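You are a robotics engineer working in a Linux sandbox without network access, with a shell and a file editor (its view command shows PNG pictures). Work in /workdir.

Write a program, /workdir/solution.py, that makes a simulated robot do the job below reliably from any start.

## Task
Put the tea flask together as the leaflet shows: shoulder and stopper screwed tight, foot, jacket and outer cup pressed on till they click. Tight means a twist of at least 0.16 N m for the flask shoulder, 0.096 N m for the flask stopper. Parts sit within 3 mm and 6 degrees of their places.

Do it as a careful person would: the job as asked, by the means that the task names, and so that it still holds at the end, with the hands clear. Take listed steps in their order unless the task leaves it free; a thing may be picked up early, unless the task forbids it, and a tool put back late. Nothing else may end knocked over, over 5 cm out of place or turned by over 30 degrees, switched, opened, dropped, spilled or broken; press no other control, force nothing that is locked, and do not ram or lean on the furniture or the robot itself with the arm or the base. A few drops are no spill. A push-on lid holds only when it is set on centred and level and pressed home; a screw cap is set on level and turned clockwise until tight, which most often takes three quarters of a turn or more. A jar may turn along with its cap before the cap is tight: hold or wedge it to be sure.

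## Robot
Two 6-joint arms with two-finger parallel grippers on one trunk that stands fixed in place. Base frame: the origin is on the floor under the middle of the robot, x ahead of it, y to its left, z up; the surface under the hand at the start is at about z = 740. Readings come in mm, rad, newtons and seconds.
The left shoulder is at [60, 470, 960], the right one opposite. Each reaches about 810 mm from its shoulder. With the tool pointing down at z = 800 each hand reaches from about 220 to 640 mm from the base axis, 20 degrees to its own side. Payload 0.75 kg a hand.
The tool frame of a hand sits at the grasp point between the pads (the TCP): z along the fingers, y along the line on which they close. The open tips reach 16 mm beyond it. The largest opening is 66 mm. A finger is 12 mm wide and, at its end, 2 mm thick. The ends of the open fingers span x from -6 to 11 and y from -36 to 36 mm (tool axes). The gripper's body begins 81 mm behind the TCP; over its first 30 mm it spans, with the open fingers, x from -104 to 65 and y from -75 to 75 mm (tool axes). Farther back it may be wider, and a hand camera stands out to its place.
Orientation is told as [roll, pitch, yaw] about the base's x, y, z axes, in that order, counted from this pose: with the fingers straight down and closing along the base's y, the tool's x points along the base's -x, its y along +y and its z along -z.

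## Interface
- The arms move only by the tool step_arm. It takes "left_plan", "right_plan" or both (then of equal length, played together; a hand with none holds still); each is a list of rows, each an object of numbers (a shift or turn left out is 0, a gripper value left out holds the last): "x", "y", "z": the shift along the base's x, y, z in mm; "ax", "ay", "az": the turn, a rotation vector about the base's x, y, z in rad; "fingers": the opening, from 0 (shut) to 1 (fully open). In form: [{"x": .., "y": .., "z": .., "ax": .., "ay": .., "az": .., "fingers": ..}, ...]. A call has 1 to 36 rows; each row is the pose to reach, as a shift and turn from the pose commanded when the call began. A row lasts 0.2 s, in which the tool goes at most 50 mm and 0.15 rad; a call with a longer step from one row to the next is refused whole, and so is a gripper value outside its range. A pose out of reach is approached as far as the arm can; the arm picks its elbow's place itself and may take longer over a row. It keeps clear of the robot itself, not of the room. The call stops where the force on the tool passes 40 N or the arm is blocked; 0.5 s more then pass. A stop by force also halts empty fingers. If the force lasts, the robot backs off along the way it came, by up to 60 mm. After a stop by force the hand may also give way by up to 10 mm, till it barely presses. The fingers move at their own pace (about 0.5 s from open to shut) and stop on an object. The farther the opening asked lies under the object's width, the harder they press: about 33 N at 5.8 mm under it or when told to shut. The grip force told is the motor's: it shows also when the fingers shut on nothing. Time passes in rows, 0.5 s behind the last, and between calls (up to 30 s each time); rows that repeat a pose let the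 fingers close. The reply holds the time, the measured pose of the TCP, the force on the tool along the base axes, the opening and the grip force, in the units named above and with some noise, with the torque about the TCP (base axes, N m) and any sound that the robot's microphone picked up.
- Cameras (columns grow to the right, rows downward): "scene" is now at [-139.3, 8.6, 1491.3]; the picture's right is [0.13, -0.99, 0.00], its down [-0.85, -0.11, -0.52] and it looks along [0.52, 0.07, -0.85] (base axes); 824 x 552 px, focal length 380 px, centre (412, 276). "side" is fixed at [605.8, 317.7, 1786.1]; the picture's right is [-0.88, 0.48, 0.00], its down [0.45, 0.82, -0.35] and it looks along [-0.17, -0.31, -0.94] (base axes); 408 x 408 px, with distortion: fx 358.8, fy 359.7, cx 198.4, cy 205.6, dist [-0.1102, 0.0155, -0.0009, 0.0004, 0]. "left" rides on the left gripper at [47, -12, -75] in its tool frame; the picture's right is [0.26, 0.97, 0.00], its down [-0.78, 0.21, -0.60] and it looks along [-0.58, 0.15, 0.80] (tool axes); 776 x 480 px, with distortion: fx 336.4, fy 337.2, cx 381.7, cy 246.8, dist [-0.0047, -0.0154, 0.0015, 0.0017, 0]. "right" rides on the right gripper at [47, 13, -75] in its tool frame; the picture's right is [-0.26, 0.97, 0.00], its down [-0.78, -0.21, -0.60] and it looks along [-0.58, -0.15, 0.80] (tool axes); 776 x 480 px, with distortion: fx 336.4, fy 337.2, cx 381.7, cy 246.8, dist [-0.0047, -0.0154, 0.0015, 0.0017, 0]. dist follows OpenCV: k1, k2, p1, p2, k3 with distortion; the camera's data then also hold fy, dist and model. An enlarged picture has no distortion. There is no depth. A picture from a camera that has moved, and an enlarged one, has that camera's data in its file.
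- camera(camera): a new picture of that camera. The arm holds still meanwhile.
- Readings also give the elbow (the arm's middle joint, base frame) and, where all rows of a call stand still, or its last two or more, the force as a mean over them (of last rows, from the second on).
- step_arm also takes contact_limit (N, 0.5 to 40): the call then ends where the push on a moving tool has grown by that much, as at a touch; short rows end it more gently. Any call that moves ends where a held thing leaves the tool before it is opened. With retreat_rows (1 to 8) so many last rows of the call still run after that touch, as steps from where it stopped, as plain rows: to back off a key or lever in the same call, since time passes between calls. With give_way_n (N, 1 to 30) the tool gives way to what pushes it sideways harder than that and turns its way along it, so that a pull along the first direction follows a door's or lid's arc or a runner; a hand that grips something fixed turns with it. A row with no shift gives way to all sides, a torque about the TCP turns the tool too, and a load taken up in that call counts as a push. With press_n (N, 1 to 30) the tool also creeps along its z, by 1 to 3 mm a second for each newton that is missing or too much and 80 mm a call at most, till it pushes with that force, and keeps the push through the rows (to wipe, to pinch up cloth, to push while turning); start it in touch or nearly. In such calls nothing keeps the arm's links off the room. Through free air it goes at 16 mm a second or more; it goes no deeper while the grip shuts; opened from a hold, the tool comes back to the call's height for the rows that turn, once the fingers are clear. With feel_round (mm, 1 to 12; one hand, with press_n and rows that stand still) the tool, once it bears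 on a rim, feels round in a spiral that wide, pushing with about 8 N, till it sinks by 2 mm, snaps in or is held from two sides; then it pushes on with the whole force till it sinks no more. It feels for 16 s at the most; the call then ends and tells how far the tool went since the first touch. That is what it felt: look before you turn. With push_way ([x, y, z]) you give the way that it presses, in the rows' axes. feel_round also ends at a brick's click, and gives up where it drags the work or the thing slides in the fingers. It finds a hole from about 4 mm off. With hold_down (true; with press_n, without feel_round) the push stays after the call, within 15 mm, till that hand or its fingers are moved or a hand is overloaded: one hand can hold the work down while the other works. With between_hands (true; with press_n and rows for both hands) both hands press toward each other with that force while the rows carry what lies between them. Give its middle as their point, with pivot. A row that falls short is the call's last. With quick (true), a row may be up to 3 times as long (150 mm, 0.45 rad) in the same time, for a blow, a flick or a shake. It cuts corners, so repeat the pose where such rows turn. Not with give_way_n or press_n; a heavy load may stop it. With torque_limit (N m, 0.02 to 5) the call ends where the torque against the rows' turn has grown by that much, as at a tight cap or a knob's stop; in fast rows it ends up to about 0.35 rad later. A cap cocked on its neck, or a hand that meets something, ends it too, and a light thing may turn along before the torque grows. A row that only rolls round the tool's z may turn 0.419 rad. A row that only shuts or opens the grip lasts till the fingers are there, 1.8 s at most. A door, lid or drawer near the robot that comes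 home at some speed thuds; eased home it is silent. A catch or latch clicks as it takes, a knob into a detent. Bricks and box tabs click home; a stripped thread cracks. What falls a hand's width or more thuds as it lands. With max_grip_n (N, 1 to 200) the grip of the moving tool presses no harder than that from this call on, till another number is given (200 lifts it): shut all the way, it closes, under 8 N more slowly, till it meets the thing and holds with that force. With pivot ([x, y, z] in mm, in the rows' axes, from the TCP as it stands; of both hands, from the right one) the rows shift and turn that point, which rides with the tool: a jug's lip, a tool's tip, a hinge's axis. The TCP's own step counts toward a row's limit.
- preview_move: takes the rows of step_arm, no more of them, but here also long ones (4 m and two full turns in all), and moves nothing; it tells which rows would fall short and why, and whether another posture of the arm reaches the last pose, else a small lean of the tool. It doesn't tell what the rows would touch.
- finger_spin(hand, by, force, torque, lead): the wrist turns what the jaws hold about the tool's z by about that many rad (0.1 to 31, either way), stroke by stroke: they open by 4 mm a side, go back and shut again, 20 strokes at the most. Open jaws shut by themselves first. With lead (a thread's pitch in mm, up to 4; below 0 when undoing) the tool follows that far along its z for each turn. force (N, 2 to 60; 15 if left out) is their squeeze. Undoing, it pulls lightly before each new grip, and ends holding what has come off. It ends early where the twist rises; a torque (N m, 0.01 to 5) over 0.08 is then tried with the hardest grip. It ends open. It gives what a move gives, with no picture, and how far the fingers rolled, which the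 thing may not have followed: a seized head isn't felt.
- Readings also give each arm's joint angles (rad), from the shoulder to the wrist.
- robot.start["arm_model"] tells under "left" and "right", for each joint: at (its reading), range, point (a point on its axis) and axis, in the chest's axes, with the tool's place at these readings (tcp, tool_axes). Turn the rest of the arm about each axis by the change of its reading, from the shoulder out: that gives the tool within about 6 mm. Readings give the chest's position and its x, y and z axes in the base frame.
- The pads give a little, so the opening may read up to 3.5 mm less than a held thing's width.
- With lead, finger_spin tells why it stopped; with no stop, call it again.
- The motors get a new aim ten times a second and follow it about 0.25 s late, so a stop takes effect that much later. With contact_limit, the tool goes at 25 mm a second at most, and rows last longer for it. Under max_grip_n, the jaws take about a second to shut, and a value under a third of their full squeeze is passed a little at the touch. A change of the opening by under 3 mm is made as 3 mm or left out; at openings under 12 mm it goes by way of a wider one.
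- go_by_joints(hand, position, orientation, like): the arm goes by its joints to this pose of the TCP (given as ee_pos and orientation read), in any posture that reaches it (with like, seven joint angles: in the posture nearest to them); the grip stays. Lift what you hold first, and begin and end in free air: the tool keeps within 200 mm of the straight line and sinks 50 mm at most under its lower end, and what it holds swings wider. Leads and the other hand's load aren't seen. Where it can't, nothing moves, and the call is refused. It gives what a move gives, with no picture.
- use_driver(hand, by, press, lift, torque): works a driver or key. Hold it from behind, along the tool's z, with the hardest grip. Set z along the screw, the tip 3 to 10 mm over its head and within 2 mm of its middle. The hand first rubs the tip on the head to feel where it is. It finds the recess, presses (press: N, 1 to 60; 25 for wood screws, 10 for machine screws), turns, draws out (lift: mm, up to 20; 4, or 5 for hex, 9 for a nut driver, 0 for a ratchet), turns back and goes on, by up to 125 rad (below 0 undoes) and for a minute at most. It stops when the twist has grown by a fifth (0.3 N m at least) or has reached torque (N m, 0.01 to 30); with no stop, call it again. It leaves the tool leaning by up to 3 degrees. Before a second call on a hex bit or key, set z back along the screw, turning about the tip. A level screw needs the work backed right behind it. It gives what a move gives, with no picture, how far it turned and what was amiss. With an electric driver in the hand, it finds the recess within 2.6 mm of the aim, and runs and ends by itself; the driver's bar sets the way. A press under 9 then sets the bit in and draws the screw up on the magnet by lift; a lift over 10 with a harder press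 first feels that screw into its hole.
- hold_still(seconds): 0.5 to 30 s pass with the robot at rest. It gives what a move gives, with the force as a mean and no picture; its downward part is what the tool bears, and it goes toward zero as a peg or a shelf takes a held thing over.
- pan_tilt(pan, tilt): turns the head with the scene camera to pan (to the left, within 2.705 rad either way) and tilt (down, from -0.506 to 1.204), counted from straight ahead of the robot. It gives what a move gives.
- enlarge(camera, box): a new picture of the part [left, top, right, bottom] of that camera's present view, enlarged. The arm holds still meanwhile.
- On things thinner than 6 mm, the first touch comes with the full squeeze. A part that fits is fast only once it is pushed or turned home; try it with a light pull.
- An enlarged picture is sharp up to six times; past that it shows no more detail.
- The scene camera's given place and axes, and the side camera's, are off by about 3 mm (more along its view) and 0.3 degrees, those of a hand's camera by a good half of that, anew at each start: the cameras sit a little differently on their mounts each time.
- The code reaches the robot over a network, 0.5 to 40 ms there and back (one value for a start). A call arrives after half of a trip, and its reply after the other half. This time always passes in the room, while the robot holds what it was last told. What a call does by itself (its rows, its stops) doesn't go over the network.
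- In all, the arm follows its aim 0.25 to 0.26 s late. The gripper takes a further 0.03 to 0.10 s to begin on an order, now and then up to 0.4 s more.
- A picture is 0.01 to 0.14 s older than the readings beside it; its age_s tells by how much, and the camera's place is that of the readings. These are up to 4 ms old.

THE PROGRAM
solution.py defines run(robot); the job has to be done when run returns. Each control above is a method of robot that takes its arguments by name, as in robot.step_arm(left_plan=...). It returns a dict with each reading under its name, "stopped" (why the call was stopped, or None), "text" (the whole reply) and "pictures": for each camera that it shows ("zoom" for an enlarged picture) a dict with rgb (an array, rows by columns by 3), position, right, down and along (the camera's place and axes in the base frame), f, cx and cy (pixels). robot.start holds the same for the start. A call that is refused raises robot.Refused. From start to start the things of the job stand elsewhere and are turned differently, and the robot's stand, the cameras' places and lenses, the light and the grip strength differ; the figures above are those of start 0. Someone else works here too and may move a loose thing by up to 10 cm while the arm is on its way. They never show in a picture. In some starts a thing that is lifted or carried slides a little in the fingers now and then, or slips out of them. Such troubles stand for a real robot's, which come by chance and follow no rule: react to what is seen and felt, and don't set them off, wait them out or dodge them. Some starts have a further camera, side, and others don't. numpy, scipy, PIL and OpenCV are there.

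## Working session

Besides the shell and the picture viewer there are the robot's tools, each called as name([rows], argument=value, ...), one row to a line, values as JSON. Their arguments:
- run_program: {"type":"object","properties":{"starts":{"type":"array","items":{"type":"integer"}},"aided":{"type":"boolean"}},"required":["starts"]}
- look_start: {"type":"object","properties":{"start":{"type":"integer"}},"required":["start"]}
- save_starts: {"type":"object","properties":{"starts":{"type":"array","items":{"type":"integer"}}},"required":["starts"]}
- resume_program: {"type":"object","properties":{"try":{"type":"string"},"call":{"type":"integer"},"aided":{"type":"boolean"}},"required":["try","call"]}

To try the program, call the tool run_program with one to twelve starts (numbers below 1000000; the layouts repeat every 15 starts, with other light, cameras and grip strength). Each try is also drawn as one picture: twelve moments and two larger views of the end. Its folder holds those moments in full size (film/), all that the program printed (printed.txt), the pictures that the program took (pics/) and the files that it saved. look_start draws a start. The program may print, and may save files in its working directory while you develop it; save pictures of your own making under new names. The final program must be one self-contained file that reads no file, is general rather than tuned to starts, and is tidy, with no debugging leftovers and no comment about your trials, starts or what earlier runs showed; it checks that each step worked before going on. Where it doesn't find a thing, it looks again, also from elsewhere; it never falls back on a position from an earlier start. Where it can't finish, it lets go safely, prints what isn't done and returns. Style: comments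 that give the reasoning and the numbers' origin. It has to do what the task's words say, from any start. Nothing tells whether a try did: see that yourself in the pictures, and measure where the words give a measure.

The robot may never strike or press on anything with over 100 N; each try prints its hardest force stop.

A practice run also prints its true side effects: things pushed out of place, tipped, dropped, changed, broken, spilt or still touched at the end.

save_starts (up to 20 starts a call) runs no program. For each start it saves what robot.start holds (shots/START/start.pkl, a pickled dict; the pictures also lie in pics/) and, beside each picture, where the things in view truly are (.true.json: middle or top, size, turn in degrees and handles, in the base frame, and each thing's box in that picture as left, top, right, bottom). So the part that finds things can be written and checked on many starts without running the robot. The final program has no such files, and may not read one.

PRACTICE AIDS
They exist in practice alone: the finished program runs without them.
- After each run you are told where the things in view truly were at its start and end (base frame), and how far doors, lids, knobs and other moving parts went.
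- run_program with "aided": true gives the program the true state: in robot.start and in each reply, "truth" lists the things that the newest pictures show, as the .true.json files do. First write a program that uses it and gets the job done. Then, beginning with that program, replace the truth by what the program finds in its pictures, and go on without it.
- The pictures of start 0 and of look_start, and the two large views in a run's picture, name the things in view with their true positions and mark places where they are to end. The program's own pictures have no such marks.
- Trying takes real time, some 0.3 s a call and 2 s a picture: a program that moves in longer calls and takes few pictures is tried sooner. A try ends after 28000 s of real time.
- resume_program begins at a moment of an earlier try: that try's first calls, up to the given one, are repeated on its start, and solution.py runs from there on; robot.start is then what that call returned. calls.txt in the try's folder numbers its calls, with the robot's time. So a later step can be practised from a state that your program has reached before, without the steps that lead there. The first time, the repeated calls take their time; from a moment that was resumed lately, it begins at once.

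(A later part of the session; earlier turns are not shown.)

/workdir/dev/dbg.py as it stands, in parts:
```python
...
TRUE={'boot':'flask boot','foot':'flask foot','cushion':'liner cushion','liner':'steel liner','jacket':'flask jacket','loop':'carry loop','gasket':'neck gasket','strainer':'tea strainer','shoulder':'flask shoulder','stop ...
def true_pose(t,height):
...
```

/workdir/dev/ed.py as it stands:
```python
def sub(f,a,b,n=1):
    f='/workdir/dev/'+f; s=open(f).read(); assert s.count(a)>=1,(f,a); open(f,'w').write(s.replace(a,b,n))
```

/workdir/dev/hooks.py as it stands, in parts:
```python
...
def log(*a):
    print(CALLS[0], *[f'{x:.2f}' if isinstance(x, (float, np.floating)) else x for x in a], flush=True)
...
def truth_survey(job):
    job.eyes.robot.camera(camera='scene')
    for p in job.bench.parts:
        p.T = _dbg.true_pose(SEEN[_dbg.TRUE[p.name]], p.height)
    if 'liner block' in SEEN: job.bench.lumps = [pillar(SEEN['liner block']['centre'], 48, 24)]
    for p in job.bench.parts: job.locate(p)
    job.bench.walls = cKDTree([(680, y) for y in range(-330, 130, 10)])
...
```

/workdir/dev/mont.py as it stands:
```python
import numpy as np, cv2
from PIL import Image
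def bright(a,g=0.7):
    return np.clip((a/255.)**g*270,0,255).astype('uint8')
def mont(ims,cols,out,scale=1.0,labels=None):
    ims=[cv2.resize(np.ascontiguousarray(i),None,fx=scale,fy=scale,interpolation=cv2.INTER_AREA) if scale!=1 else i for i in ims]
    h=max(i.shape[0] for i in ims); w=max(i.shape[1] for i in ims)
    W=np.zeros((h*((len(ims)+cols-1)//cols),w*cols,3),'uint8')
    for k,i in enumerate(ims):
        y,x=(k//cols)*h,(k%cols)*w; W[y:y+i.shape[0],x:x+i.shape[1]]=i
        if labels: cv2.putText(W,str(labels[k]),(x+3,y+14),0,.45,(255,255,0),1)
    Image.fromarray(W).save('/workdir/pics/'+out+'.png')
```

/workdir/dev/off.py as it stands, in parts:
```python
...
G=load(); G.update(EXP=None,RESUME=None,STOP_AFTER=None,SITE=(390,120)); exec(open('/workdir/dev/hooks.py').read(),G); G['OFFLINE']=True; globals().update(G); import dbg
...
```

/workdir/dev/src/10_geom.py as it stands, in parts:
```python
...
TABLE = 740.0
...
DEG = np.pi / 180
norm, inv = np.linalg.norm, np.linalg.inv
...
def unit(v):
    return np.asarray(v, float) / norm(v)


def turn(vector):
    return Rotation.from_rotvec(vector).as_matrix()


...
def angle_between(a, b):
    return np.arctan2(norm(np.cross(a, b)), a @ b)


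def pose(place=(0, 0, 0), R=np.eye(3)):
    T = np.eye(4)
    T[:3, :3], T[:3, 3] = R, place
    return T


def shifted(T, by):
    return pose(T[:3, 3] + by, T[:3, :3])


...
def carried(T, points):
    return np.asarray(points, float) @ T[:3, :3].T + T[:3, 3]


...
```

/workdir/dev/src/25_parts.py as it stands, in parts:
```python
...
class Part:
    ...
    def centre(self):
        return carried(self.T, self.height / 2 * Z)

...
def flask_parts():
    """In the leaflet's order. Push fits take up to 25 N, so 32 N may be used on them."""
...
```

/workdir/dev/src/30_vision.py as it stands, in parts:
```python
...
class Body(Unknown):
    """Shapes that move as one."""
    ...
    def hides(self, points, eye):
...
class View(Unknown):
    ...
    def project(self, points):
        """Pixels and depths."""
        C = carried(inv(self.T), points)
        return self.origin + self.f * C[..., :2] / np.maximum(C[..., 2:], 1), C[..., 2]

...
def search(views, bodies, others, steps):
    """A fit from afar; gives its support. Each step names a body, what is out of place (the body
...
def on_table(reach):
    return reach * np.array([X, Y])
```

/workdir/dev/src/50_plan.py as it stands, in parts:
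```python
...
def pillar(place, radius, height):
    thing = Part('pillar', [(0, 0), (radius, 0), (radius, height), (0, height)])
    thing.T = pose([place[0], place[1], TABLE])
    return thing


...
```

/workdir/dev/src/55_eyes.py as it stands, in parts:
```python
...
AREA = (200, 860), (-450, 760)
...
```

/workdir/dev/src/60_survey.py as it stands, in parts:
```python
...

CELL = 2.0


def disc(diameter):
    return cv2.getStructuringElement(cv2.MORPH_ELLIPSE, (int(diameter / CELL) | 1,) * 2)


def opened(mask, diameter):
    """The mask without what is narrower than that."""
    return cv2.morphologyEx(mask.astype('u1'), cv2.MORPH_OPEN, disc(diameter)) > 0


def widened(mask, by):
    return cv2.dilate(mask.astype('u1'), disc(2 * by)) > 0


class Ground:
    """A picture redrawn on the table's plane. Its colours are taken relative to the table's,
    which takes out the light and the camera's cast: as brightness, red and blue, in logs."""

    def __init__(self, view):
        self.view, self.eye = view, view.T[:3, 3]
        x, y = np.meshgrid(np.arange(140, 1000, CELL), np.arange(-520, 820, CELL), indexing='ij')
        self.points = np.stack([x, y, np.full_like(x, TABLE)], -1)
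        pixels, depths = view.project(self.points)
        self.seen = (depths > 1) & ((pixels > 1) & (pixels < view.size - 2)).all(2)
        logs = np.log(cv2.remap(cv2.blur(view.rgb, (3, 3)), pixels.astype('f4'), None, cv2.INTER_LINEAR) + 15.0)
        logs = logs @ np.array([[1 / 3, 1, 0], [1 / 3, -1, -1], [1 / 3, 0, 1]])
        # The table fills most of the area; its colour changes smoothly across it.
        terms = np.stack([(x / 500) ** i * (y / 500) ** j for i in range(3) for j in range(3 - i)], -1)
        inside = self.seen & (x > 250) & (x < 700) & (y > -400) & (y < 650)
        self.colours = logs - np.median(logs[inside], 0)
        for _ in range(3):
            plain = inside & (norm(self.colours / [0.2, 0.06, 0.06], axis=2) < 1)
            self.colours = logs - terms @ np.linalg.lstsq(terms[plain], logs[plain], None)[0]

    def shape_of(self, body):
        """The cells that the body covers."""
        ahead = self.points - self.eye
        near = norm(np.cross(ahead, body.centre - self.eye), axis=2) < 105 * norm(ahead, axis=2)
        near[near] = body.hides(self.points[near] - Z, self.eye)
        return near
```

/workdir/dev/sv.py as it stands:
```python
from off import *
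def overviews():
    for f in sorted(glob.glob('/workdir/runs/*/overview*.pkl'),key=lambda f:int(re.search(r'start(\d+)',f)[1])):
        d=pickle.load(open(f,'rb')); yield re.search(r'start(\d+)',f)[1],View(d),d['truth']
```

```bash
cd /workdir/dev && python3 - <<'E'
s=open('src/60_survey.py').read()
s=s[:s.index('class Ground:')].replace("CELL = 2.0\n",'''CELL = 2.0
# Colours relative to the table's, which takes out the light and the camera's cast: the
# logarithms of brightness, of red over green and of blue over green. Measured in pictures.
STEEL, BLACK, ORANGE = (-0.25, -0.07, 0.15), (-1.28, -0.06, 0.17), (-0.37, 0.56, -0.47)
COLOURS = {'boot': (-0.56, -0.11, 0.22), 'foot': BLACK, 'cushion': (-0.23, 0.07, -0.88), 'liner': STEEL,
           'jacket': ORANGE, 'loop': (-0.7, -0.34, 0.65), 'gasket': (-0.38, -0.62, -0.32), 'strainer': STEEL,
           'shoulder': BLACK, 'stopper': (-0.58, 0.91, 0.1), 'inner cup': (0.26, -0.05, 0.08), 'outer cup': ORANGE}
''')
s+='''def resting_poses(part):
    """The ways a part may lie on the table with its middle over the origin, each with a factor
    for how likely it is: short parts are laid out upright, and fall otherwise only if dropped."""
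    yaws = [turn(angle * Z) for angle in np.arange(24) * 15 * DEG]
    ways = []
    if not part.long:
        ways += [(1.0, R, part.height / 2) for R in (yaws if len(part.shapes) > 1 else yaws[:1])]
    if not part.long and part.name not in ('loop', 'gasket'):
        ways.append((0.92, turn(np.pi * X), part.height / 2))
    if part.height > part.radius:
        ways += [(1.0 if part.long else 0.9, R @ turn(np.pi / 2 * Y), part.radius - 0.5) for R in yaws]
    return [(odds, pose((TABLE + z) * Z - R @ (part.height / 2 * Z), R)) for odds, R, z in ways]


class Ground:
    """A picture redrawn on the table's plane, in which parts are found by colour and shape.

    busy    the cells that are not bare table     large  those of them that are far wider than a part
    free    the cells that are in sight, and not hidden by something that has been found
    """

    def __init__(self, view):
        self.view, self.eye = view, view.T[:3, 3]
        x, y = np.meshgrid(np.arange(140, 1000, CELL), np.arange(-520, 820, CELL), indexing='ij')
        self.points = np.stack([x, y, np.full_like(x, TABLE)], -1)
        self.rays = (self.points - self.eye) / norm(self.points - self.eye, axis=2, keepdims=True)
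        pixels, depths = view.project(self.points)
        seen = (depths > 1) & ((pixels > 1) & (pixels < view.size - 2)).all(2)
        logs = np.log(cv2.remap(cv2.blur(view.rgb, (3, 3)), pixels.astype('f4'), None, cv2.INTER_LINEAR) + 15.0)
        logs = logs @ np.array([[1 / 3, 1, 0], [1 / 3, -1, -1], [1 / 3, 0, 1]])
        # The table fills most of the area, and its colour changes smoothly across it.
        terms = np.stack([(x / 500) ** i * (y / 500) ** j for i in range(3) for j in range(3 - i)], -1)
        inside = seen & (x > 250) & (x < 700) & (y > -400) & (y < 650)
        self.colours = logs - np.median(logs[inside], 0)
        for _ in range(3):
            plain = inside & (norm(self.colours / [0.2, 0.06, 0.06], axis=2) < 1)
            self.colours = logs - terms @ np.linalg.lstsq(terms[plain], logs[plain], None)[0]
        # Shadows only darken the table.
        self.busy = ~seen | (norm((self.colours + [0.2, 0, 0]) / [0.42, 0.1, 0.085], axis=2) > 1)
        self.large = opened(~opened(~self.busy, 14), 170)
        self.free = seen & ~self.large

    def shape_of(self, body):
        """The cells that the body covers."""
        sight = body.centre - self.eye
        extent = max(norm(np.abs(shape.at + shape.section[:, 1:] * Z - body.middle) + shape.radius * (X + Y), axis=1).max()
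                     for shape in body.shapes)
        near = self.rays @ unit(sight) > np.cos(extent / norm(sight))
        near[near] = body.hides(self.points[near] - Z, self.eye)
        return near

    def explain(self, body):
        self.free &= ~widened(self.shape_of(body), 3)

    def under(self, cell, height):
        """The place on the table of what shows in that cell from that height."""
        point = self.points[cell]
        return (point + (self.eye - point) * height / (self.eye[2] - TABLE)) * [1, 1, 0]

    def overlaps(self, match, body):
        """How well (0 to 1) the body's shape covers a patch of the matching colour and no more,
        at the best of the shifts up to 30 mm, and that shift."""
        shape = self.shape_of(body)
        if not shape.any():
            return 0.0, np.zeros(3)
        y, x, width, height = cv2.boundingRect(shape.astype('u1'))

        def cut(cells, margin):
            return np.pad(cells, 20)[x + 20 - margin:x + 20 + height + margin, y + 20 - margin:y + 20 + width + margin].astype('f4')
        shape, match, free = cut(shape, 5), cut(match, 20), cut(self.free, 20)
        inside, around, visible = (cv2.matchTemplate(cells, mask, cv2.TM_CCORR) for cells, mask in
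                                   ((match, shape), (match, widened(shape, 9).astype('f4')), (free, shape)))
        scores = inside / (np.maximum(visible, 0.6 * shape.sum()) + 2 * (around - inside))
        best = np.unravel_index(scores.argmax(), scores.shape)
        return scores.max(), CELL * np.r_[np.subtract(best, 15), 0]

    def find(self, part, others):
        """The part's pose, or None. Patches of its colour tell where to try, and how it may lie;
        its edges decide."""
        spread = [0.55, 0.09, 0.12] + 0.22 * norm(COLOURS[part.name][1:]) * (Y + Z)
        match = (norm((self.colours - COLOURS[part.name]) / spread, axis=2) < 1) & self.busy & self.free
        patches = cv2.GaussianBlur(match.astype('f4'), (0, 0), 0.5 * np.sqrt(part.radius * max(part.radius, part.height)) / CELL)
        tries, middle = [], part.height / 2 * Z
        for _ in range(5):
            cell = np.unravel_index(patches.argmax(), patches.shape)
            if patches[cell] < 0.08:
                break
            patches[norm(self.points - self.points[cell], axis=2) < 2 * part.radius] = 0
            for odds, T in resting_poses(part):
                T = shifted(T, self.under(cell, carried(T, middle)[2] - TABLE) - 0.3 * T[:3, :3] @ part.shapes[-1].at)
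                score, shift = self.overlaps(match, Body(part.shapes, T, middle=middle))
                tries.append((odds * score, odds, shifted(T, shift)))
        best, found = 0.45, None
        for score, odds, T in sorted(tries, key=lambda one: -one[0])[:6]:
            lying = abs(T[2, 2]) < 0.7
            body = Body(part.shapes, T, (10, 10, 0.7 * lying), (0.02 * lying, 0.02 * lying, 0.15), middle)
            support = search([self.view], [body], others, [(body, body, on_table(7))]) if score > 0.35 else 0
            score = odds * support * np.sqrt(self.overlaps(match, body)[0])
            STATS.append((part.name, round(float(score), 2), round(float(support), 2), odds, body.centre.round(), body.T[:3, 2].round(2)))  #dbg
            if support > 0.62 and score > best:
                best, found = score, body.T
        return found

    def obstacles(self):
        """What is neither table nor part: low lumps, and the ground taken by the tall things
        that stand at the back."""
        left_over = opened(self.busy & (self.free | self.large), 22)
        beside = widened(self.large, 45)
        count, labels, stats, middles = cv2.connectedComponentsWithStats((left_over & ~beside).astype('u1'))
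        areas = stats[:, cv2.CC_STAT_AREA] * CELL ** 2
        lumps = [pillar(self.under(tuple(middles[i, ::-1].astype(int)), 12), np.sqrt(areas[i] / np.pi) + 5, 25)
                 for i in range(1, count) if areas[i] > 900]
        walls = self.points[::4, ::4][(left_over & beside & (self.points[..., 0] > 600))[::4, ::4]]
        return lumps, cKDTree(walls[:, :2])
'''
open('src/60_survey.py','w').write(s)
E
echo "STATS = []" >> hooks.py
cat > t12.py <<'E'
from sv import *
from mont import mont
import time
ims=[]; only=sys.argv[1:]
for n,v,tr in overviews():
    if only and n not in only: continue
    t0=time.process_time(); g=Ground(v); found=[]; line=[]
    for p in sorted(flask_parts(),key=lambda p:-p.radius*p.height):
        G['STATS'].clear(); p.T=g.find(p,found); S=sorted(G['STATS'],key=lambda s:-s[1])
        t=tr.get(dbg.TRUE[p.name]); 
        if p.T is None: line.append(f'{p.name} NONE {S[:3]}'); continue
        found.append(p.body()); g.explain(found[-1])
        if t:
            T=dbg.true_pose(t,p.height); e=p.centre-carried(T,p.height/2*Z); a=angle_between(T[:3,2],p.axis)/DEG
            if p.name=='loop': a=angle_between(T[:3,0],p.T[:3,0])/DEG
            rival=[s for s in S if norm(s[4]-S[0][4])>10 or angle_between(s[5],S[0][5])>.5]
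            r=rival[0][1] if rival else 0
            if norm(e)>12 or a>4 or S[0][1]<0.72 or r>S[0][1]-.12: line.append(f'{p.name} e{e.round()} a{a:.0f} s{S[0][1]}/{S[0][2]} rival {r}')
    lumps,walls=g.obstacles()
    print(n,f'{time.process_time()-t0:.0f}s',[(l.T[:2,3].round(),round(l.radius)) for l in lumps],tr.get('liner block',{}).get('centre'),line)
    im=np.zeros((*g.busy.shape,3),'u1'); im[g.busy]=120; im[g.large]=(60,60,160); im[~g.free&~g.large]=(0,160,0)
    for x,y in walls.data: im[int((x-140)/2),int((y+520)/2)]=(255,255,0)
    ims.append(im[::-1,::-1])
mont(ims,3,'a',0.8)
E
python3 t12.py
```

```text
1 9s [(array([ 175.00,  185.00]), 164), (array([ 531.00,  796.00]), 65), (array([ 313.00,  475.00]), 41), (array([ 720.00, -494.00]), 77), (array([ 449.00,  211.00]), 50), (array([ 423.00,  321.00]), 43), (array([ 447.00,   81.00]), 43), (array([543.00, -27.00]), 22), (array([ 608.00,  339.00]), 53), (array([ 610.00,   93.00]), 31), (array([ 720.00,   95.00]), 30), (array([ 959.00,  296.00]), 62)] [610.0, 340.0, 752.0] ["liner NONE [('liner', 0.41, 0.46, 1.0, array([ 963.00,  369.00,  763.00]), array([-0.01,  1.00,  0.00])), ('liner', 0.38, 0.42, 1.0, array([ 963.00,  371.00,  763.00]), array([-0.01, -1.00, -0.00])), ('liner', 0.28, 0.3, 1.0, array([ 959.00, -455.00,  763.00]), array([ 0.02, -1.00, -0.01]))]", "shoulder NONE [('shoulder', 0.17, 0.26, 0.9, array([ 135.00,  454.00,  769.00]), array([-0.69, -0.73, -0.01])), ('shoulder', 0.15, 0.23, 0.9, array([ 130.00,  448.00,  769.00]), array([-0.53, -0.85,  0.00])), ('shoulder', 0.14, 0.2, 1.0, array([ 137.00,  452.00,  767.00]), array([-0.00,  0.00,  1.00]))]", "inner cup NONE [('inner cup', 0.16, 0.21, 0.9, array([ 959.00, -483.00,  764.00]), array([-0.07,  1.00,  0.00])), ('inner cup', 0.11, 0.15, 0.9, array([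 960.00, -487.00,  764.00]), array([ 0.15, -0.99, -0.00])), ('inner cup', 0.1, 0.13, 1.0, array([ 973.00, -484.00,  764.00]), array([ 0.00,  0.00,  1.00]))]", "strainer NONE [('strainer', 0.07, 0.11, 0.92, array([ 965.00, -492.00,  767.00]), array([-0.00, -0.00, -1.00])), ('strainer', 0.06, 0.09, 0.92, array([ 965.00, -495.00,  767.00]), array([ 0.00, -0.00, -1.00])), ('strainer', 0.05, 0.08, 0.9, array([ 976.00, -489.00,  756.00]), array([-1.00, -0.00,  0.00]))]", "foot NONE [('foot', 0.03, 0.05, 1.0, array([ 135.00, -126.00,  755.00]), array([ 0.00,  0.00,  1.00])), ('foot', 0.02, 0.03, 1.0, array([ 137.00,  110.00,  755.00]), array([-0.00, -0.00,  1.00])), ('foot', 0.02, 0.03, 1.0, array([137.00, -59.00, 755.00]), array([-0.00,  0.00,  1.00]))]", 'cushion e[-2.00 -2.00 -0.00] a0 s0.96/1.01 rival 0.88', "boot NONE [('boot', 0.03, 0.04, 1.0, array([ 136.00, -109.00,  746.00]), array([-0.00,  0.00,  1.00])), ('boot', 0.03, 0.04, 1.0, array([ 142.00,  163.00,  747.00]), array([ 0.00,  0.00,  1.00])), ('boot', 0.03, 0.04, 1.0, array([137.00, -46.00, 746.00]), array([ 0.00, -0.00,  1.00]))]"]
2 9s [(array([ 175.00,  181.00]), 166), (array([ 279.00,   69.00]), 30), (array([ 531.00,  796.00]), 62), (array([ 614.00, -500.00]), 78), (array([ 455.00, -136.00]), 44), (array([ 472.00,  112.00]), 40), (array([ 522.00,  335.00]), 53), (array([ 533.00,   20.00]), 43), (array([ 606.00,  341.00]), 54), (array([ 697.00,   36.00]), 30), (array([ 957.00,  260.00]), 73)] None ["liner NONE [('liner', 0.42, 0.46, 1.0, array([ 959.00,  370.00,  763.00]), array([-0.02,  1.00,  0.01])), ('liner', 0.42, 0.46, 1.0, array([ 959.00,  126.00,  763.00]), array([ 0.01,  1.00, -0.00])), ('liner', 0.39, 0.42, 1.0, array([ 959.00,  139.00,  763.00]), array([-0.00, -1.00, -0.00]))]", "shoulder NONE [('shoulder',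 0.03, 0.04, 0.9, array([ 131.00,  150.00,  769.00]), array([-1.00, -0.04,  0.00])), ('shoulder', 0.02, 0.04, 0.9, array([ 128.00,  149.00,  769.00]), array([-0.97, -0.25,  0.00])), ('shoulder', 0.02, 0.03, 0.9, array([132.00, -79.00, 769.00]), array([-1.00, -0.01,  0.00]))]", "inner cup NONE [('inner cup', 0.18, 0.24, 1.0, array([ 974.00,  329.00,  764.00]), array([ 0.00, -0.00,  1.00])), ('inner cup', 0.15, 0.2, 1.0, array([ 973.00,  206.00,  764.00]), array([ 0.00, -0.00,  1.00])), ('inner cup', 0.15, 0.2, 1.0, array([ 973.00,  254.00,  764.00]), array([ 0.00, -0.00,  1.00]))]", "strainer NONE [('strainer', 0.08, 0.12, 0.9, array([ 970.00,  101.00,  756.00]), array([-0.68, -0.73,  0.00])), ('strainer', 0.08, 0.12, 1.0, array([ 961.00,  230.00,  767.00]), array([ 0.00, -0.00,  1.00])), ('strainer', 0.07, 0.11, 1.0, array([ 961.00,  136.00,  767.00]), array([-0.00,  0.00,  1.00]))]", "foot NONE [('foot', 0.03, 0.05, 1.0, array([127.00, -46.00, 755.00]), array([-0.00,  0.00,  1.00])), ('foot', 0.02, 0.04, 1.0, array([ 135.00,  132.00,  755.00]), array([ 0.00, -0.00,  1.00])), ('foot', 0.02, 0.03, 1.0, array([ 135.00, -107.00,  755.00]), array([ 0.00,  0.00,  1.00]))]", 'cushion e[-4.00  3.00 -0.00] a0 s0.93/1.0 rival 0.86', "boot NONE [('boot', 0.03, 0.03, 1.0, array([ 140.00,  149.00,  747.00]), array([ 0.00,  0.00,  1.00])), ('boot', 0.02, 0.02, 1.0, array([ 142.00,  285.00,  747.00]), array([-0.00,  0.00,  1.00])), ('boot', 0.02, 0.03, 1.0, array([ 134.00, -100.00,  746.00]), array([ 0.00, -0.00,  1.00]))]"]
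3 8s [(array([177.00, -71.00]), 117), (array([ 175.00,  575.00]), 76), (array([ 305.00,  303.00]), 44), (array([ 299.00,  504.00]), 41), (array([ 659.00, -474.00]), 132), (array([ 348.00,   63.00]), 41), (array([ 433.00, -114.00]), 31), (array([ 610.00,  388.00]), 54), (array([ 590.00,   14.00]), 22), (array([ 650.00,  191.00]), 43), (array([ 768.00,  146.00]), 29), (array([ 961.00,  347.00]), 59)] [610.0, 390.0, 752.0] ['jacket e[-0.00 -3.00 -0.00] a88 s0.8/0.91 rival 0.6', "liner NONE [('liner', 0.07, 0.08, 1.0, array([ 900.00, -502.00,  763.00]), array([ 0.71,  0.70, -0.00])), ('liner', 0.06, 0.07, 1.0, array([ 917.00, -509.00,  763.00]), array([ 0.52,  0.85, -0.00])), ('liner', 0.06, 0.07, 1.0, array([ 914.00, -518.00,  763.00]), array([-0.23, -0.97, -0.00]))]", "shoulder NONE [('shoulder', 0.03, 0.04, 0.9, array([ 133.00,  163.00,  769.00]), array([-0.87, -0.49,  0.00])), ('shoulder', 0.03, 0.04, 0.9, array([ 131.00,  160.00,  769.00]), array([-0.72, -0.69, -0.00])), ('shoulder', 0.02, 0.03, 0.9, array([ 134.00,  154.00,  769.00]), array([-0.97, -0.25,  0.00]))]", "inner cup NONE [('inner cup', 0.01, 0.01, 1.0, array([ 961.00, -503.00,  763.00]), array([-0.00, -0.00,  1.00])), ('inner cup', 0.01, 0.01, 1.0, array([ 942.00, -502.00,  763.00]), array([-0.00,  0.00,  1.00])), ('inner cup', 0.01, 0.01, 1.0, array([ 718.00, -501.00,  763.00]), array([-0.00,  0.00,  1.00]))]", "strainer NONE [('strainer', 0.02, 0.03, 0.92, array([ 499.00, -501.00,  767.00]), array([ 0.00,  0.00, -1.00])), ('strainer', 0.01, 0.02, 0.9, array([ 512.00, -502.00,  756.00]), array([ 0.03,  1.00, -0.00])), ('strainer', 0.01, 0.02, 0.9, array([ 477.00, -507.00,  756.00]), array([ 0.01,  1.00, -0.00]))]", "foot NONE [('foot', 0.04, 0.06, 1.0, array([ 134.00, -158.00,  755.00]), array([ 0.00, -0.00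,  1.00])), ('foot', 0.03, 0.04, 1.0, array([130.00, -99.00, 755.00]), array([-0.00,  0.00,  1.00])), ('foot', 0.03, 0.04, 1.0, array([ 136.00,   17.00,  755.00]), array([-0.00, -0.00,  1.00]))]", 'cushion e[ 1.00 -2.00 -0.00] a0 s0.92/1.0 rival 0.85', "boot NONE [('boot', 0.03, 0.05, 1.0, array([ 134.00, -149.00,  746.00]), array([ 0.00, -0.00,  1.00])), ('boot', 0.03, 0.04, 1.0, array([139.00, -77.00, 746.00]), array([-0.00,  0.00,  1.00])), ('boot', 0.03, 0.05, 1.0, array([136.00, -12.00, 746.00]), array([-0.00,  0.00,  1.00]))]"]
4 10s [(array([ 193.00, -297.00]), 50), (array([ 779.00, -449.00]), 91), (array([ 415.00,  112.00]), 52), (array([396.00, -96.00]), 22), (array([ 616.00,  345.00]), 54), (array([ 774.00,  260.00]), 26), (array([ 964.00,  388.00]), 32)] [610.0, 340.0, 752.0] ["liner NONE [('liner', 0.25, 0.29, 1.0, array([ 973.00, -302.00,  763.00]), array([-0.01, -1.00,  0.00])), ('liner', 0.23, 0.26, 1.0, array([ 973.00, -296.00,  763.00]), array([-0.00,  1.00,  0.00])), ('liner', 0.22, 0.25, 1.0, array([ 972.00, -434.00,  763.00]), array([-0.00, -1.00,  0.00]))]", 'outer cup e[ 9.00  5.00 -0.00] a0 s0.85/0.95 rival 0.75', 'inner cup e[ 5.00  0.00  1.00] a91 s0.51/0.65 rival 0.49', "strainer NONE [('strainer', 0.06, 0.09, 1.0, array([ 928.00, -509.00,  767.00]), array([-0.00,  0.00,  1.00])), ('strainer', 0.06, 0.09, 0.9, array([ 979.00, -503.00,  756.00]), array([-0.50,  0.87,  0.00])), ('strainer', 0.06, 0.09, 0.9, array([ 972.00, -507.00,  756.00]), array([-1.00, -0.05,  0.00]))]", 'cushion e[ 6.00  7.00 -0.00] a0 s0.9/1.0 rival 0.83', 'boot e[ 4.00  3.00  0.00] a180 s0.89/1.0 rival 0.87']
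5 10s [(array([ 175.00,  179.00]), 163), (array([ 659.00, -478.00]), 127), (array([ 382.00,  343.00]), 40), (array([ 392.00,   85.00]), 43), (array([445.00, -94.00]), 31), (array([ 610.00,  343.00]), 74), (array([ 642.00,  185.00]), 47), (array([ 760.00,  132.00]), 28), (array([ 957.00,  333.00]), 63)] None ["liner NONE [('liner', 0.05, 0.06, 1.0, array([ 928.00, -522.00,  763.00]), array([ 0.28,  0.96,  0.00])), ('liner', 0.05, 0.06, 1.0, array([ 892.00, -510.00,  763.00]), array([ 0.72,  0.70, -0.00])), ('liner', 0.04, 0.05, 1.0, array([ 903.00, -517.00,  763.00]), array([ 0.55,  0.83,  0.00]))]", "shoulder NONE [('shoulder', 0.01, 0.02, 0.9, array([ 126.00,  153.00,  769.00]), array([-1.00,  0.04, -0.00])), ('shoulder', 0.01, 0.02, 0.9, array([ 135.00,  155.00,  769.00]), array([-0.97, -0.26,  0.00])), ('shoulder', 0.01, 0.02, 0.9, array([131.00, -15.00, 769.00]), array([-1.00,  0.01,  0.00]))]", 'outer cup e[ -2.00 -10.00  -0.00] a0 s0.82/0.88 rival 0.74', 'inner cup e[ 538.00  271.00    0.00] a88 s0.47/0.63 rival 0.46', "strainer NONE [('strainer', 0.04, 0.07, 0.9, array([ 513.00, -504.00,  756.00]), array([ 0.06,  1.00,  0.00])), ('strainer', 0.04, 0.06, 0.9, array([ 514.00, -504.00,  756.00]), array([ 0.86,  0.50, -0.00])), ('strainer', 0.03, 0.05, 0.9, array([ 512.00, -502.00,  756.00]), array([-0.23,  0.97,  0.00]))]", "foot NONE [('foot', 0.02, 0.02, 1.0, array([ 131.00, -126.00,  755.00]), array([ 0.00,  0.00,  1.00])), ('foot', 0.02, 0.02, 1.0, array([130.00, -67.00, 755.00]), array([-0.00, -0.00,  1.00])), ('foot', 0.01, 0.02, 1.0, array([ 138.00,  103.00,  755.00]), array([ 0.00,  0.00,  1.00]))]", 'cushion e[-3.00 -9.00 -0.00] a0 s0.92/0.99 rival 0.84', "boot NONE [('boot', 0.02, 0.02, 1.0, array([ 140.00, -122.00,  747.00]), array([-0.00,  0.00,  1.00])),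 ('boot', 0.02, 0.02, 1.0, array([142.00, -56.00, 747.00]), array([ 0.00,  0.00,  1.00])), ('boot', 0.01, 0.02, 1.0, array([ 134.00,  159.00,  746.00]), array([ 0.00,  0.00,  1.00]))]"]
6 9s [(array([ 175.00,  172.00]), 167), (array([ 541.00,  798.00]), 57), (array([ 364.00, -234.00]), 43), (array([ 651.00, -502.00]), 78), (array([ 508.00,  187.00]), 43), (array([ 539.00, -130.00]), 22), (array([565.00, -23.00]), 31), (array([ 610.00,  341.00]), 53), (array([ 685.00,  201.00]), 55), (array([ 653.00,   61.00]), 29), (array([ 718.00,  329.00]), 43)] None ["liner NONE [('liner', 0.2, 0.22, 1.0, array([ 943.00, -513.00,  763.00]), array([ 0.29,  0.96, -0.01])), ('liner', 0.19, 0.21, 1.0, array([ 948.00, -514.00,  763.00]), array([-0.21, -0.98,  0.01])), ('liner', 0.19, 0.21, 1.0, array([ 964.00, -516.00,  763.00]), array([-0.17,  0.99, -0.00]))]", "shoulder NONE [('shoulder', 0.1, 0.16, 0.9, array([ 138.00,  388.00,  769.00]), array([-1.00,  0.01,  0.00])), ('shoulder', 0.08, 0.13, 0.9, array([ 127.00,  390.00,  769.00]), array([-0.98, -0.20, -0.00])), ('shoulder', 0.06, 0.08, 0.9, array([ 137.00,  395.00,  769.00]), array([-0.93, -0.38,  0.00]))]", "inner cup NONE [('inner cup', 0.19, 0.25, 0.9, array([ 736.00, -508.00,  764.00]), array([-1.00, -0.00, -0.00])), ('inner cup', 0.15, 0.19, 0.9, array([ 740.00, -508.00,  764.00]), array([ 1.00,  0.00,  0.00])), ('inner cup', 0.04, 0.05, 1.0, array([ 824.00,  357.00,  763.00]), array([ 0.00, -0.00,  1.00]))]", "strainer NONE [('strainer', 0.36, 0.48, 0.9, array([ 951.00, -457.00,  756.00]), array([ 0.22,  0.98, -0.01])), ('strainer', 0.27, 0.35, 0.9, array([ 948.00, -469.00,  756.00]), array([-0.02, -1.00,  0.00])), ('strainer', 0.25, 0.33, 0.9, array([ 950.00, -468.00,  756.00]), array([ 0.25,  0.97, -0.02]))]", "foot NONE [('foot',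 0.01, 0.01, 1.0, array([ 135.00, -161.00,  755.00]), array([ 0.00,  0.00,  1.00])), ('foot', 0.01, 0.01, 1.0, array([ 135.00,   73.00,  755.00]), array([-0.00, -0.00,  1.00])), ('foot', 0.01, 0.01, 1.0, array([131.00, -43.00, 755.00]), array([-0.00,  0.00,  1.00]))]", 'cushion e[-0.00  2.00 -0.00] a0 s0.92/0.99 rival 0.86', "boot NONE [('boot', 0.01, 0.01, 1.0, array([ 136.00, -151.00,  746.00]), array([ 0.00, -0.00,  1.00])), ('boot', 0.01, 0.01, 1.0, array([ 141.00,  124.00,  747.00]), array([-0.00, -0.00,  1.00])), ('boot', 0.01, 0.01, 1.0, array([135.00, -86.00, 746.00]), array([ 0.00,  0.00,  1.00]))]"]
8 11s [(array([ 390.00,  183.00]), 31), (array([ 492.00,  506.00]), 56), (array([ 461.00,  158.00]), 23), (array([ 612.00,  437.00]), 55), (array([ 744.00,  752.00]), 50), (array([ 766.00,  252.00]), 22), (array([ 854.00,  447.00]), 30), (array([ 959.00,  421.00]), 53), (array([ 962.00, -299.00]), 36)] [610.0, 440.0, 752.0] ["liner NONE [('liner', 0.51, 0.58, 1.0, array([ 967.00,  483.00,  763.00]), array([-0.02,  1.00,  0.00])), ('liner', 0.5, 0.58, 1.0, array([ 967.00,  498.00,  763.00]), array([-0.01,  1.00,  0.00])), ('liner', 0.5, 0.58, 1.0, array([ 967.00,  496.00,  763.00]), array([ 0.01, -1.00, -0.00]))]", "inner cup NONE [('inner cup', 0.17, 0.23, 0.9, array([ 753.00,  746.00,  764.00]), array([-0.06, -1.00, -0.00])), ('inner cup', 0.15, 0.21, 0.9, array([ 753.00,  748.00,  764.00]), array([ 0.07,  1.00,  0.00])), ('inner cup', 0.14, 0.19, 0.9, array([ 746.00,  760.00,  764.00]), array([-0.19,  0.98,  0.00]))]", "strainer NONE [('strainer', 0.22, 0.33, 0.92, array([ 978.00, -224.00,  767.00]), array([-0.00, -0.00, -1.00])), ('strainer', 0.21, 0.31, 0.9, array([ 989.00, -227.00,  756.00]), array([-0.99,  0.12,  0.00])), ('strainer', 0.2, 0.28, 1.0, array([ 974.00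, -223.00,  767.00]), array([ 0.00,  0.00,  1.00]))]", 'boot e[ 3.00 -2.00  0.00] a0 s0.92/0.96 rival 0.88']
10 9s [(array([ 173.00,  201.00]), 161), (array([ 400.00,  490.00]), 42), (array([ 472.00,  390.00]), 54), (array([ 447.00,  796.00]), 33), (array([ 433.00,  183.00]), 43), (array([482.00, -31.00]), 32), (array([ 608.00,  437.00]), 55), (array([ 590.00,  345.00]), 22), (array([ 636.00, -195.00]), 47), (array([ 752.00,  764.00]), 42), (array([ 762.00,  225.00]), 25), (array([ 955.00, -309.00]), 33), (array([ 959.00,  414.00]), 58)] [610.0, 440.0, 752.0] ["liner NONE [('liner', 0.41, 0.44, 1.0, array([ 959.00, -301.00,  763.00]), array([-0.03, -1.00,  0.01])), ('liner', 0.38, 0.4, 1.0, array([ 959.00, -301.00,  763.00]), array([ 0.02,  1.00, -0.01])), ('liner', 0.36, 0.38, 1.0, array([ 959.00, -313.00,  763.00]), array([ 0.05,  1.00, -0.03]))]", "shoulder NONE [('shoulder', 0.18, 0.27, 0.9, array([ 127.00,  492.00,  769.00]), array([-0.72, -0.69,  0.00])), ('shoulder', 0.16, 0.25, 0.9, array([ 127.00,  491.00,  769.00]), array([-0.85, -0.53, -0.00])), ('shoulder', 0.16, 0.24, 1.0, array([ 125.00,  448.00,  767.00]), array([ 0.00, -0.00,  1.00]))]", "inner cup NONE [('inner cup', 0.02, 0.03, 0.9, array([ 466.00,  795.00,  764.00]), array([ 0.97,  0.26, -0.00])), ('inner cup', 0.02, 0.03, 0.9, array([ 464.00,  795.00,  764.00]), array([-0.97, -0.26,  0.00])), ('inner cup', 0.02, 0.03, 0.9, array([ 470.00,  792.00,  764.00]), array([-1.00, -0.00,  0.00]))]", "strainer NONE [('strainer', 0.26, 0.38, 0.92, array([ 969.00,  275.00,  767.00]), array([-0.00, -0.00, -1.00])), ('strainer', 0.24, 0.33, 1.0, array([ 965.00,  277.00,  767.00]), array([ 0.00, -0.00,  1.00])), ('strainer', 0.23, 0.32, 1.0, array([ 962.00, -242.00,  767.00]), array([-0.00, -0.00,  1.00]))]", "foot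 NONE [('foot', 0.02, 0.02, 1.0, array([135.00, -62.00, 755.00]), array([ 0.00,  0.00,  1.00])), ('foot', 0.02, 0.03, 1.0, array([ 140.00,   54.00,  755.00]), array([ 0.00,  0.00,  1.00])), ('foot', 0.02, 0.02, 1.0, array([135.00,  -7.00, 755.00]), array([-0.00, -0.00,  1.00]))]", 'cushion e[-1.00 -1.00 -0.00] a0 s0.92/1.0 rival 0.85', "boot NONE [('boot', 0.02, 0.03, 1.0, array([133.00, -51.00, 746.00]), array([ 0.00,  0.00,  1.00])), ('boot', 0.02, 0.02, 1.0, array([ 137.00,   19.00,  746.00]), array([ 0.00, -0.00,  1.00])), ('boot', 0.01, 0.02, 1.0, array([ 139.00,  162.00,  747.00]), array([-0.00, -0.00,  1.00]))]"]
```

```bash
cd /workdir/dev && python3 - <<'E'
from ed import sub
f='src/60_survey.py'
sub(f,'''    """The mask without what is narrower than that."""
    return cv2.morphologyEx(mask.astype('u1'), cv2.MORPH_OPEN, disc(diameter)) > 0
''','''    """The mask without what is narrower than that. Beyond its border it counts as set."""
    margin = int(diameter / CELL)
    whole = cv2.morphologyEx(np.pad(mask, margin, constant_values=True).astype('u1'), cv2.MORPH_OPEN, disc(diameter))
    return whole[margin:-margin, margin:-margin] > 0
''')
sub(f,"        self.free = seen & ~self.large\n","        self.free = seen & ~self.large & (x > AREA[0][0]) & (x < AREA[0][1]) & (y > AREA[1][0]) & (y < AREA[1][1])\n")
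sub(f,'''        best, found = 0.45, None''','''        best, found = 0, None''')
sub(f,'''            score = odds * support * np.sqrt(self.overlaps(match, body)[0])
''','''            # A pose that explains more edges counts for more.
            overlap, count = self.overlaps(match, body)[0], self.view.support(body, others)[1]
            score = odds * overlap * (support - 0.55) * np.sqrt(count)
''')
sub(f,"round(float(support), 2), odds,","round(float(support), 2), round(float(overlap), 2),")
sub(f,"if support > 0.62 and score > best:","if support > 0.62 and overlap > 0.4 and score > best:")
sub(f,"ways.append((0.92,","ways.append((0.8,")
sub(f,"else 0.9, R @","else 0.8, R @")
sub('t12.py',"f'{p.name} NONE {S[:3]}'","f'{p.name} NONE {S[0][1:4] if S else 0}'")
sub('t12.py',"S[0][1]<0.72 or r>S[0][1]-.12","S[0][2]<0.8 or S[0][3]<.6 or r>S[0][1]*.75")
sub('t12.py',"s{S[0][1]}/{S[0][2]}","s{S[0][1:4]}")
sub('t12.py',"(l.T[:2,3].round(),round(l.radius))","(*l.T[:2,3].astype(int).tolist(),round(l.radius))")
E
python3 t12.py | cut -c1-600
```

```text
1 12s [(543, -27, 22), (608, 338, 53), (610, 92, 31)] [610.0, 340.0, 752.0] ['outer cup e[-1.00 -2.00 -0.00] a0 s(3.05, 0.96, 0.9) rival 2.4', 'inner cup e[140.00  -5.00  -0.00] a0 s(0.4, 0.62, 0.7) rival 0.34', 'strainer e[198.00  69.00 -11.00] a90 s(0.44, 0.66, 0.78) rival 0.09', 'boot e[-3.00 -1.00  0.00] a0 s(3.34, 0.93, 0.92) rival 2.75']
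2 13s [(521, 334, 53), (606, 340, 54)] None ['liner e[ 243.00 -301.00   -1.00] a95 s(0.6, 0.63, 0.75) rival 0.58', 'outer cup e[-2.00  1.00 -0.00] a0 s(2.77, 0.93, 0.88) rival 2.09', 'strainer e[140.00  81.00 -11.00] a90 s(0.54, 0.69, 0.74) rival 0.36', 'boot e[-4.00  4.00  0.00] a0 s(3.0, 0.91, 0.94) rival 2.58']
3 12s [(432, -113, 31), (610, 388, 54), (590, 14, 22), (769, 147, 28)] [610.0, 390.0, 752.0] ['jacket e[-0.00 -3.00 -0.00] a88 s(3.84, 0.91, 0.76) rival 1.52', 'liner e[ 1.00 -2.00 -1.00] a1 s(2.11, 0.79, 0.73) rival 0.9', 'inner cup NONE (0.13, 0.58, 0.74)', 'strainer e[207.00  82.00 -11.00] a90 s(0.62, 0.72, 0.63) rival 0.27', 'boot e[ 1.00 -2.00  0.00] a0 s(3.19, 0.96, 0.92) rival 2.42']
4 13s [(395, -96, 22), (616, 344, 54), (773, 260, 26)] [610.0, 340.0, 752.0] ['outer cup e[ 9.00  5.00 -0.00] a0 s(2.49, 0.96, 0.8) rival 1.99', 'strainer e[399.00 -37.00 -11.00] a90 s(0.52, 0.68, 0.67) rival 0.44', 'boot e[ 3.00  3.00  0.00] a0 s(3.18, 0.91, 0.92) rival 2.73']
5 13s [(444, -94, 31), (606, 376, 55), (761, 134, 27)] None ['outer cup e[ -2.00 -10.00  -0.00] a0 s(2.71, 0.88, 0.85) rival 2.18', 'inner cup NONE (0.02, 0.55, 0.72)', 'strainer e[184.00 -96.00 -11.00] a90 s(0.32, 0.64, 0.61) rival 0.02', 'boot e[ -3.00 -10.00   0.00] a0 s(2.9, 0.9, 0.88) rival 2.18']
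6 13s [(564, -23, 31), (610, 340, 53)] None ['inner cup e[121.00  76.00  -0.00] a0 s(0.5, 0.64, 0.7) rival 0.24', 'strainer e[-3.00  1.00 -0.00] a0 s(1.33, 0.83, 0.56) rival 0.54', 'boot e[-1.00  2.00  0.00] a0 s(3.51, 0.95, 0.95) rival 2.75']
8 13s [(460, 157, 23), (612, 437, 55), (755, 708, 30), (765, 252, 22)] [610.0, 440.0, 752.0] ['inner cup e[ 4.00 -2.00 -0.00] a0 s(1.95, 0.93, 0.59) rival 0.36', 'strainer e[ 271.00 -281.00  -11.00] a89 s(0.81, 0.7, 0.79) rival 0.32']
10 12s [(608, 437, 55), (590, 344, 22), (761, 224, 25), (761, 722, 24)] [610.0, 440.0, 752.0] ['inner cup e[-4.00 -1.00 -0.00] a0 s(1.68, 0.9, 0.58) rival 0.37', 'strainer e[ 175.00 -485.00  -11.00] a90 s(0.55, 0.68, 0.73) rival 0.55', 'boot e[-3.00 -1.00  0.00] a0 s(3.29, 0.92, 0.95) rival 2.69']
```

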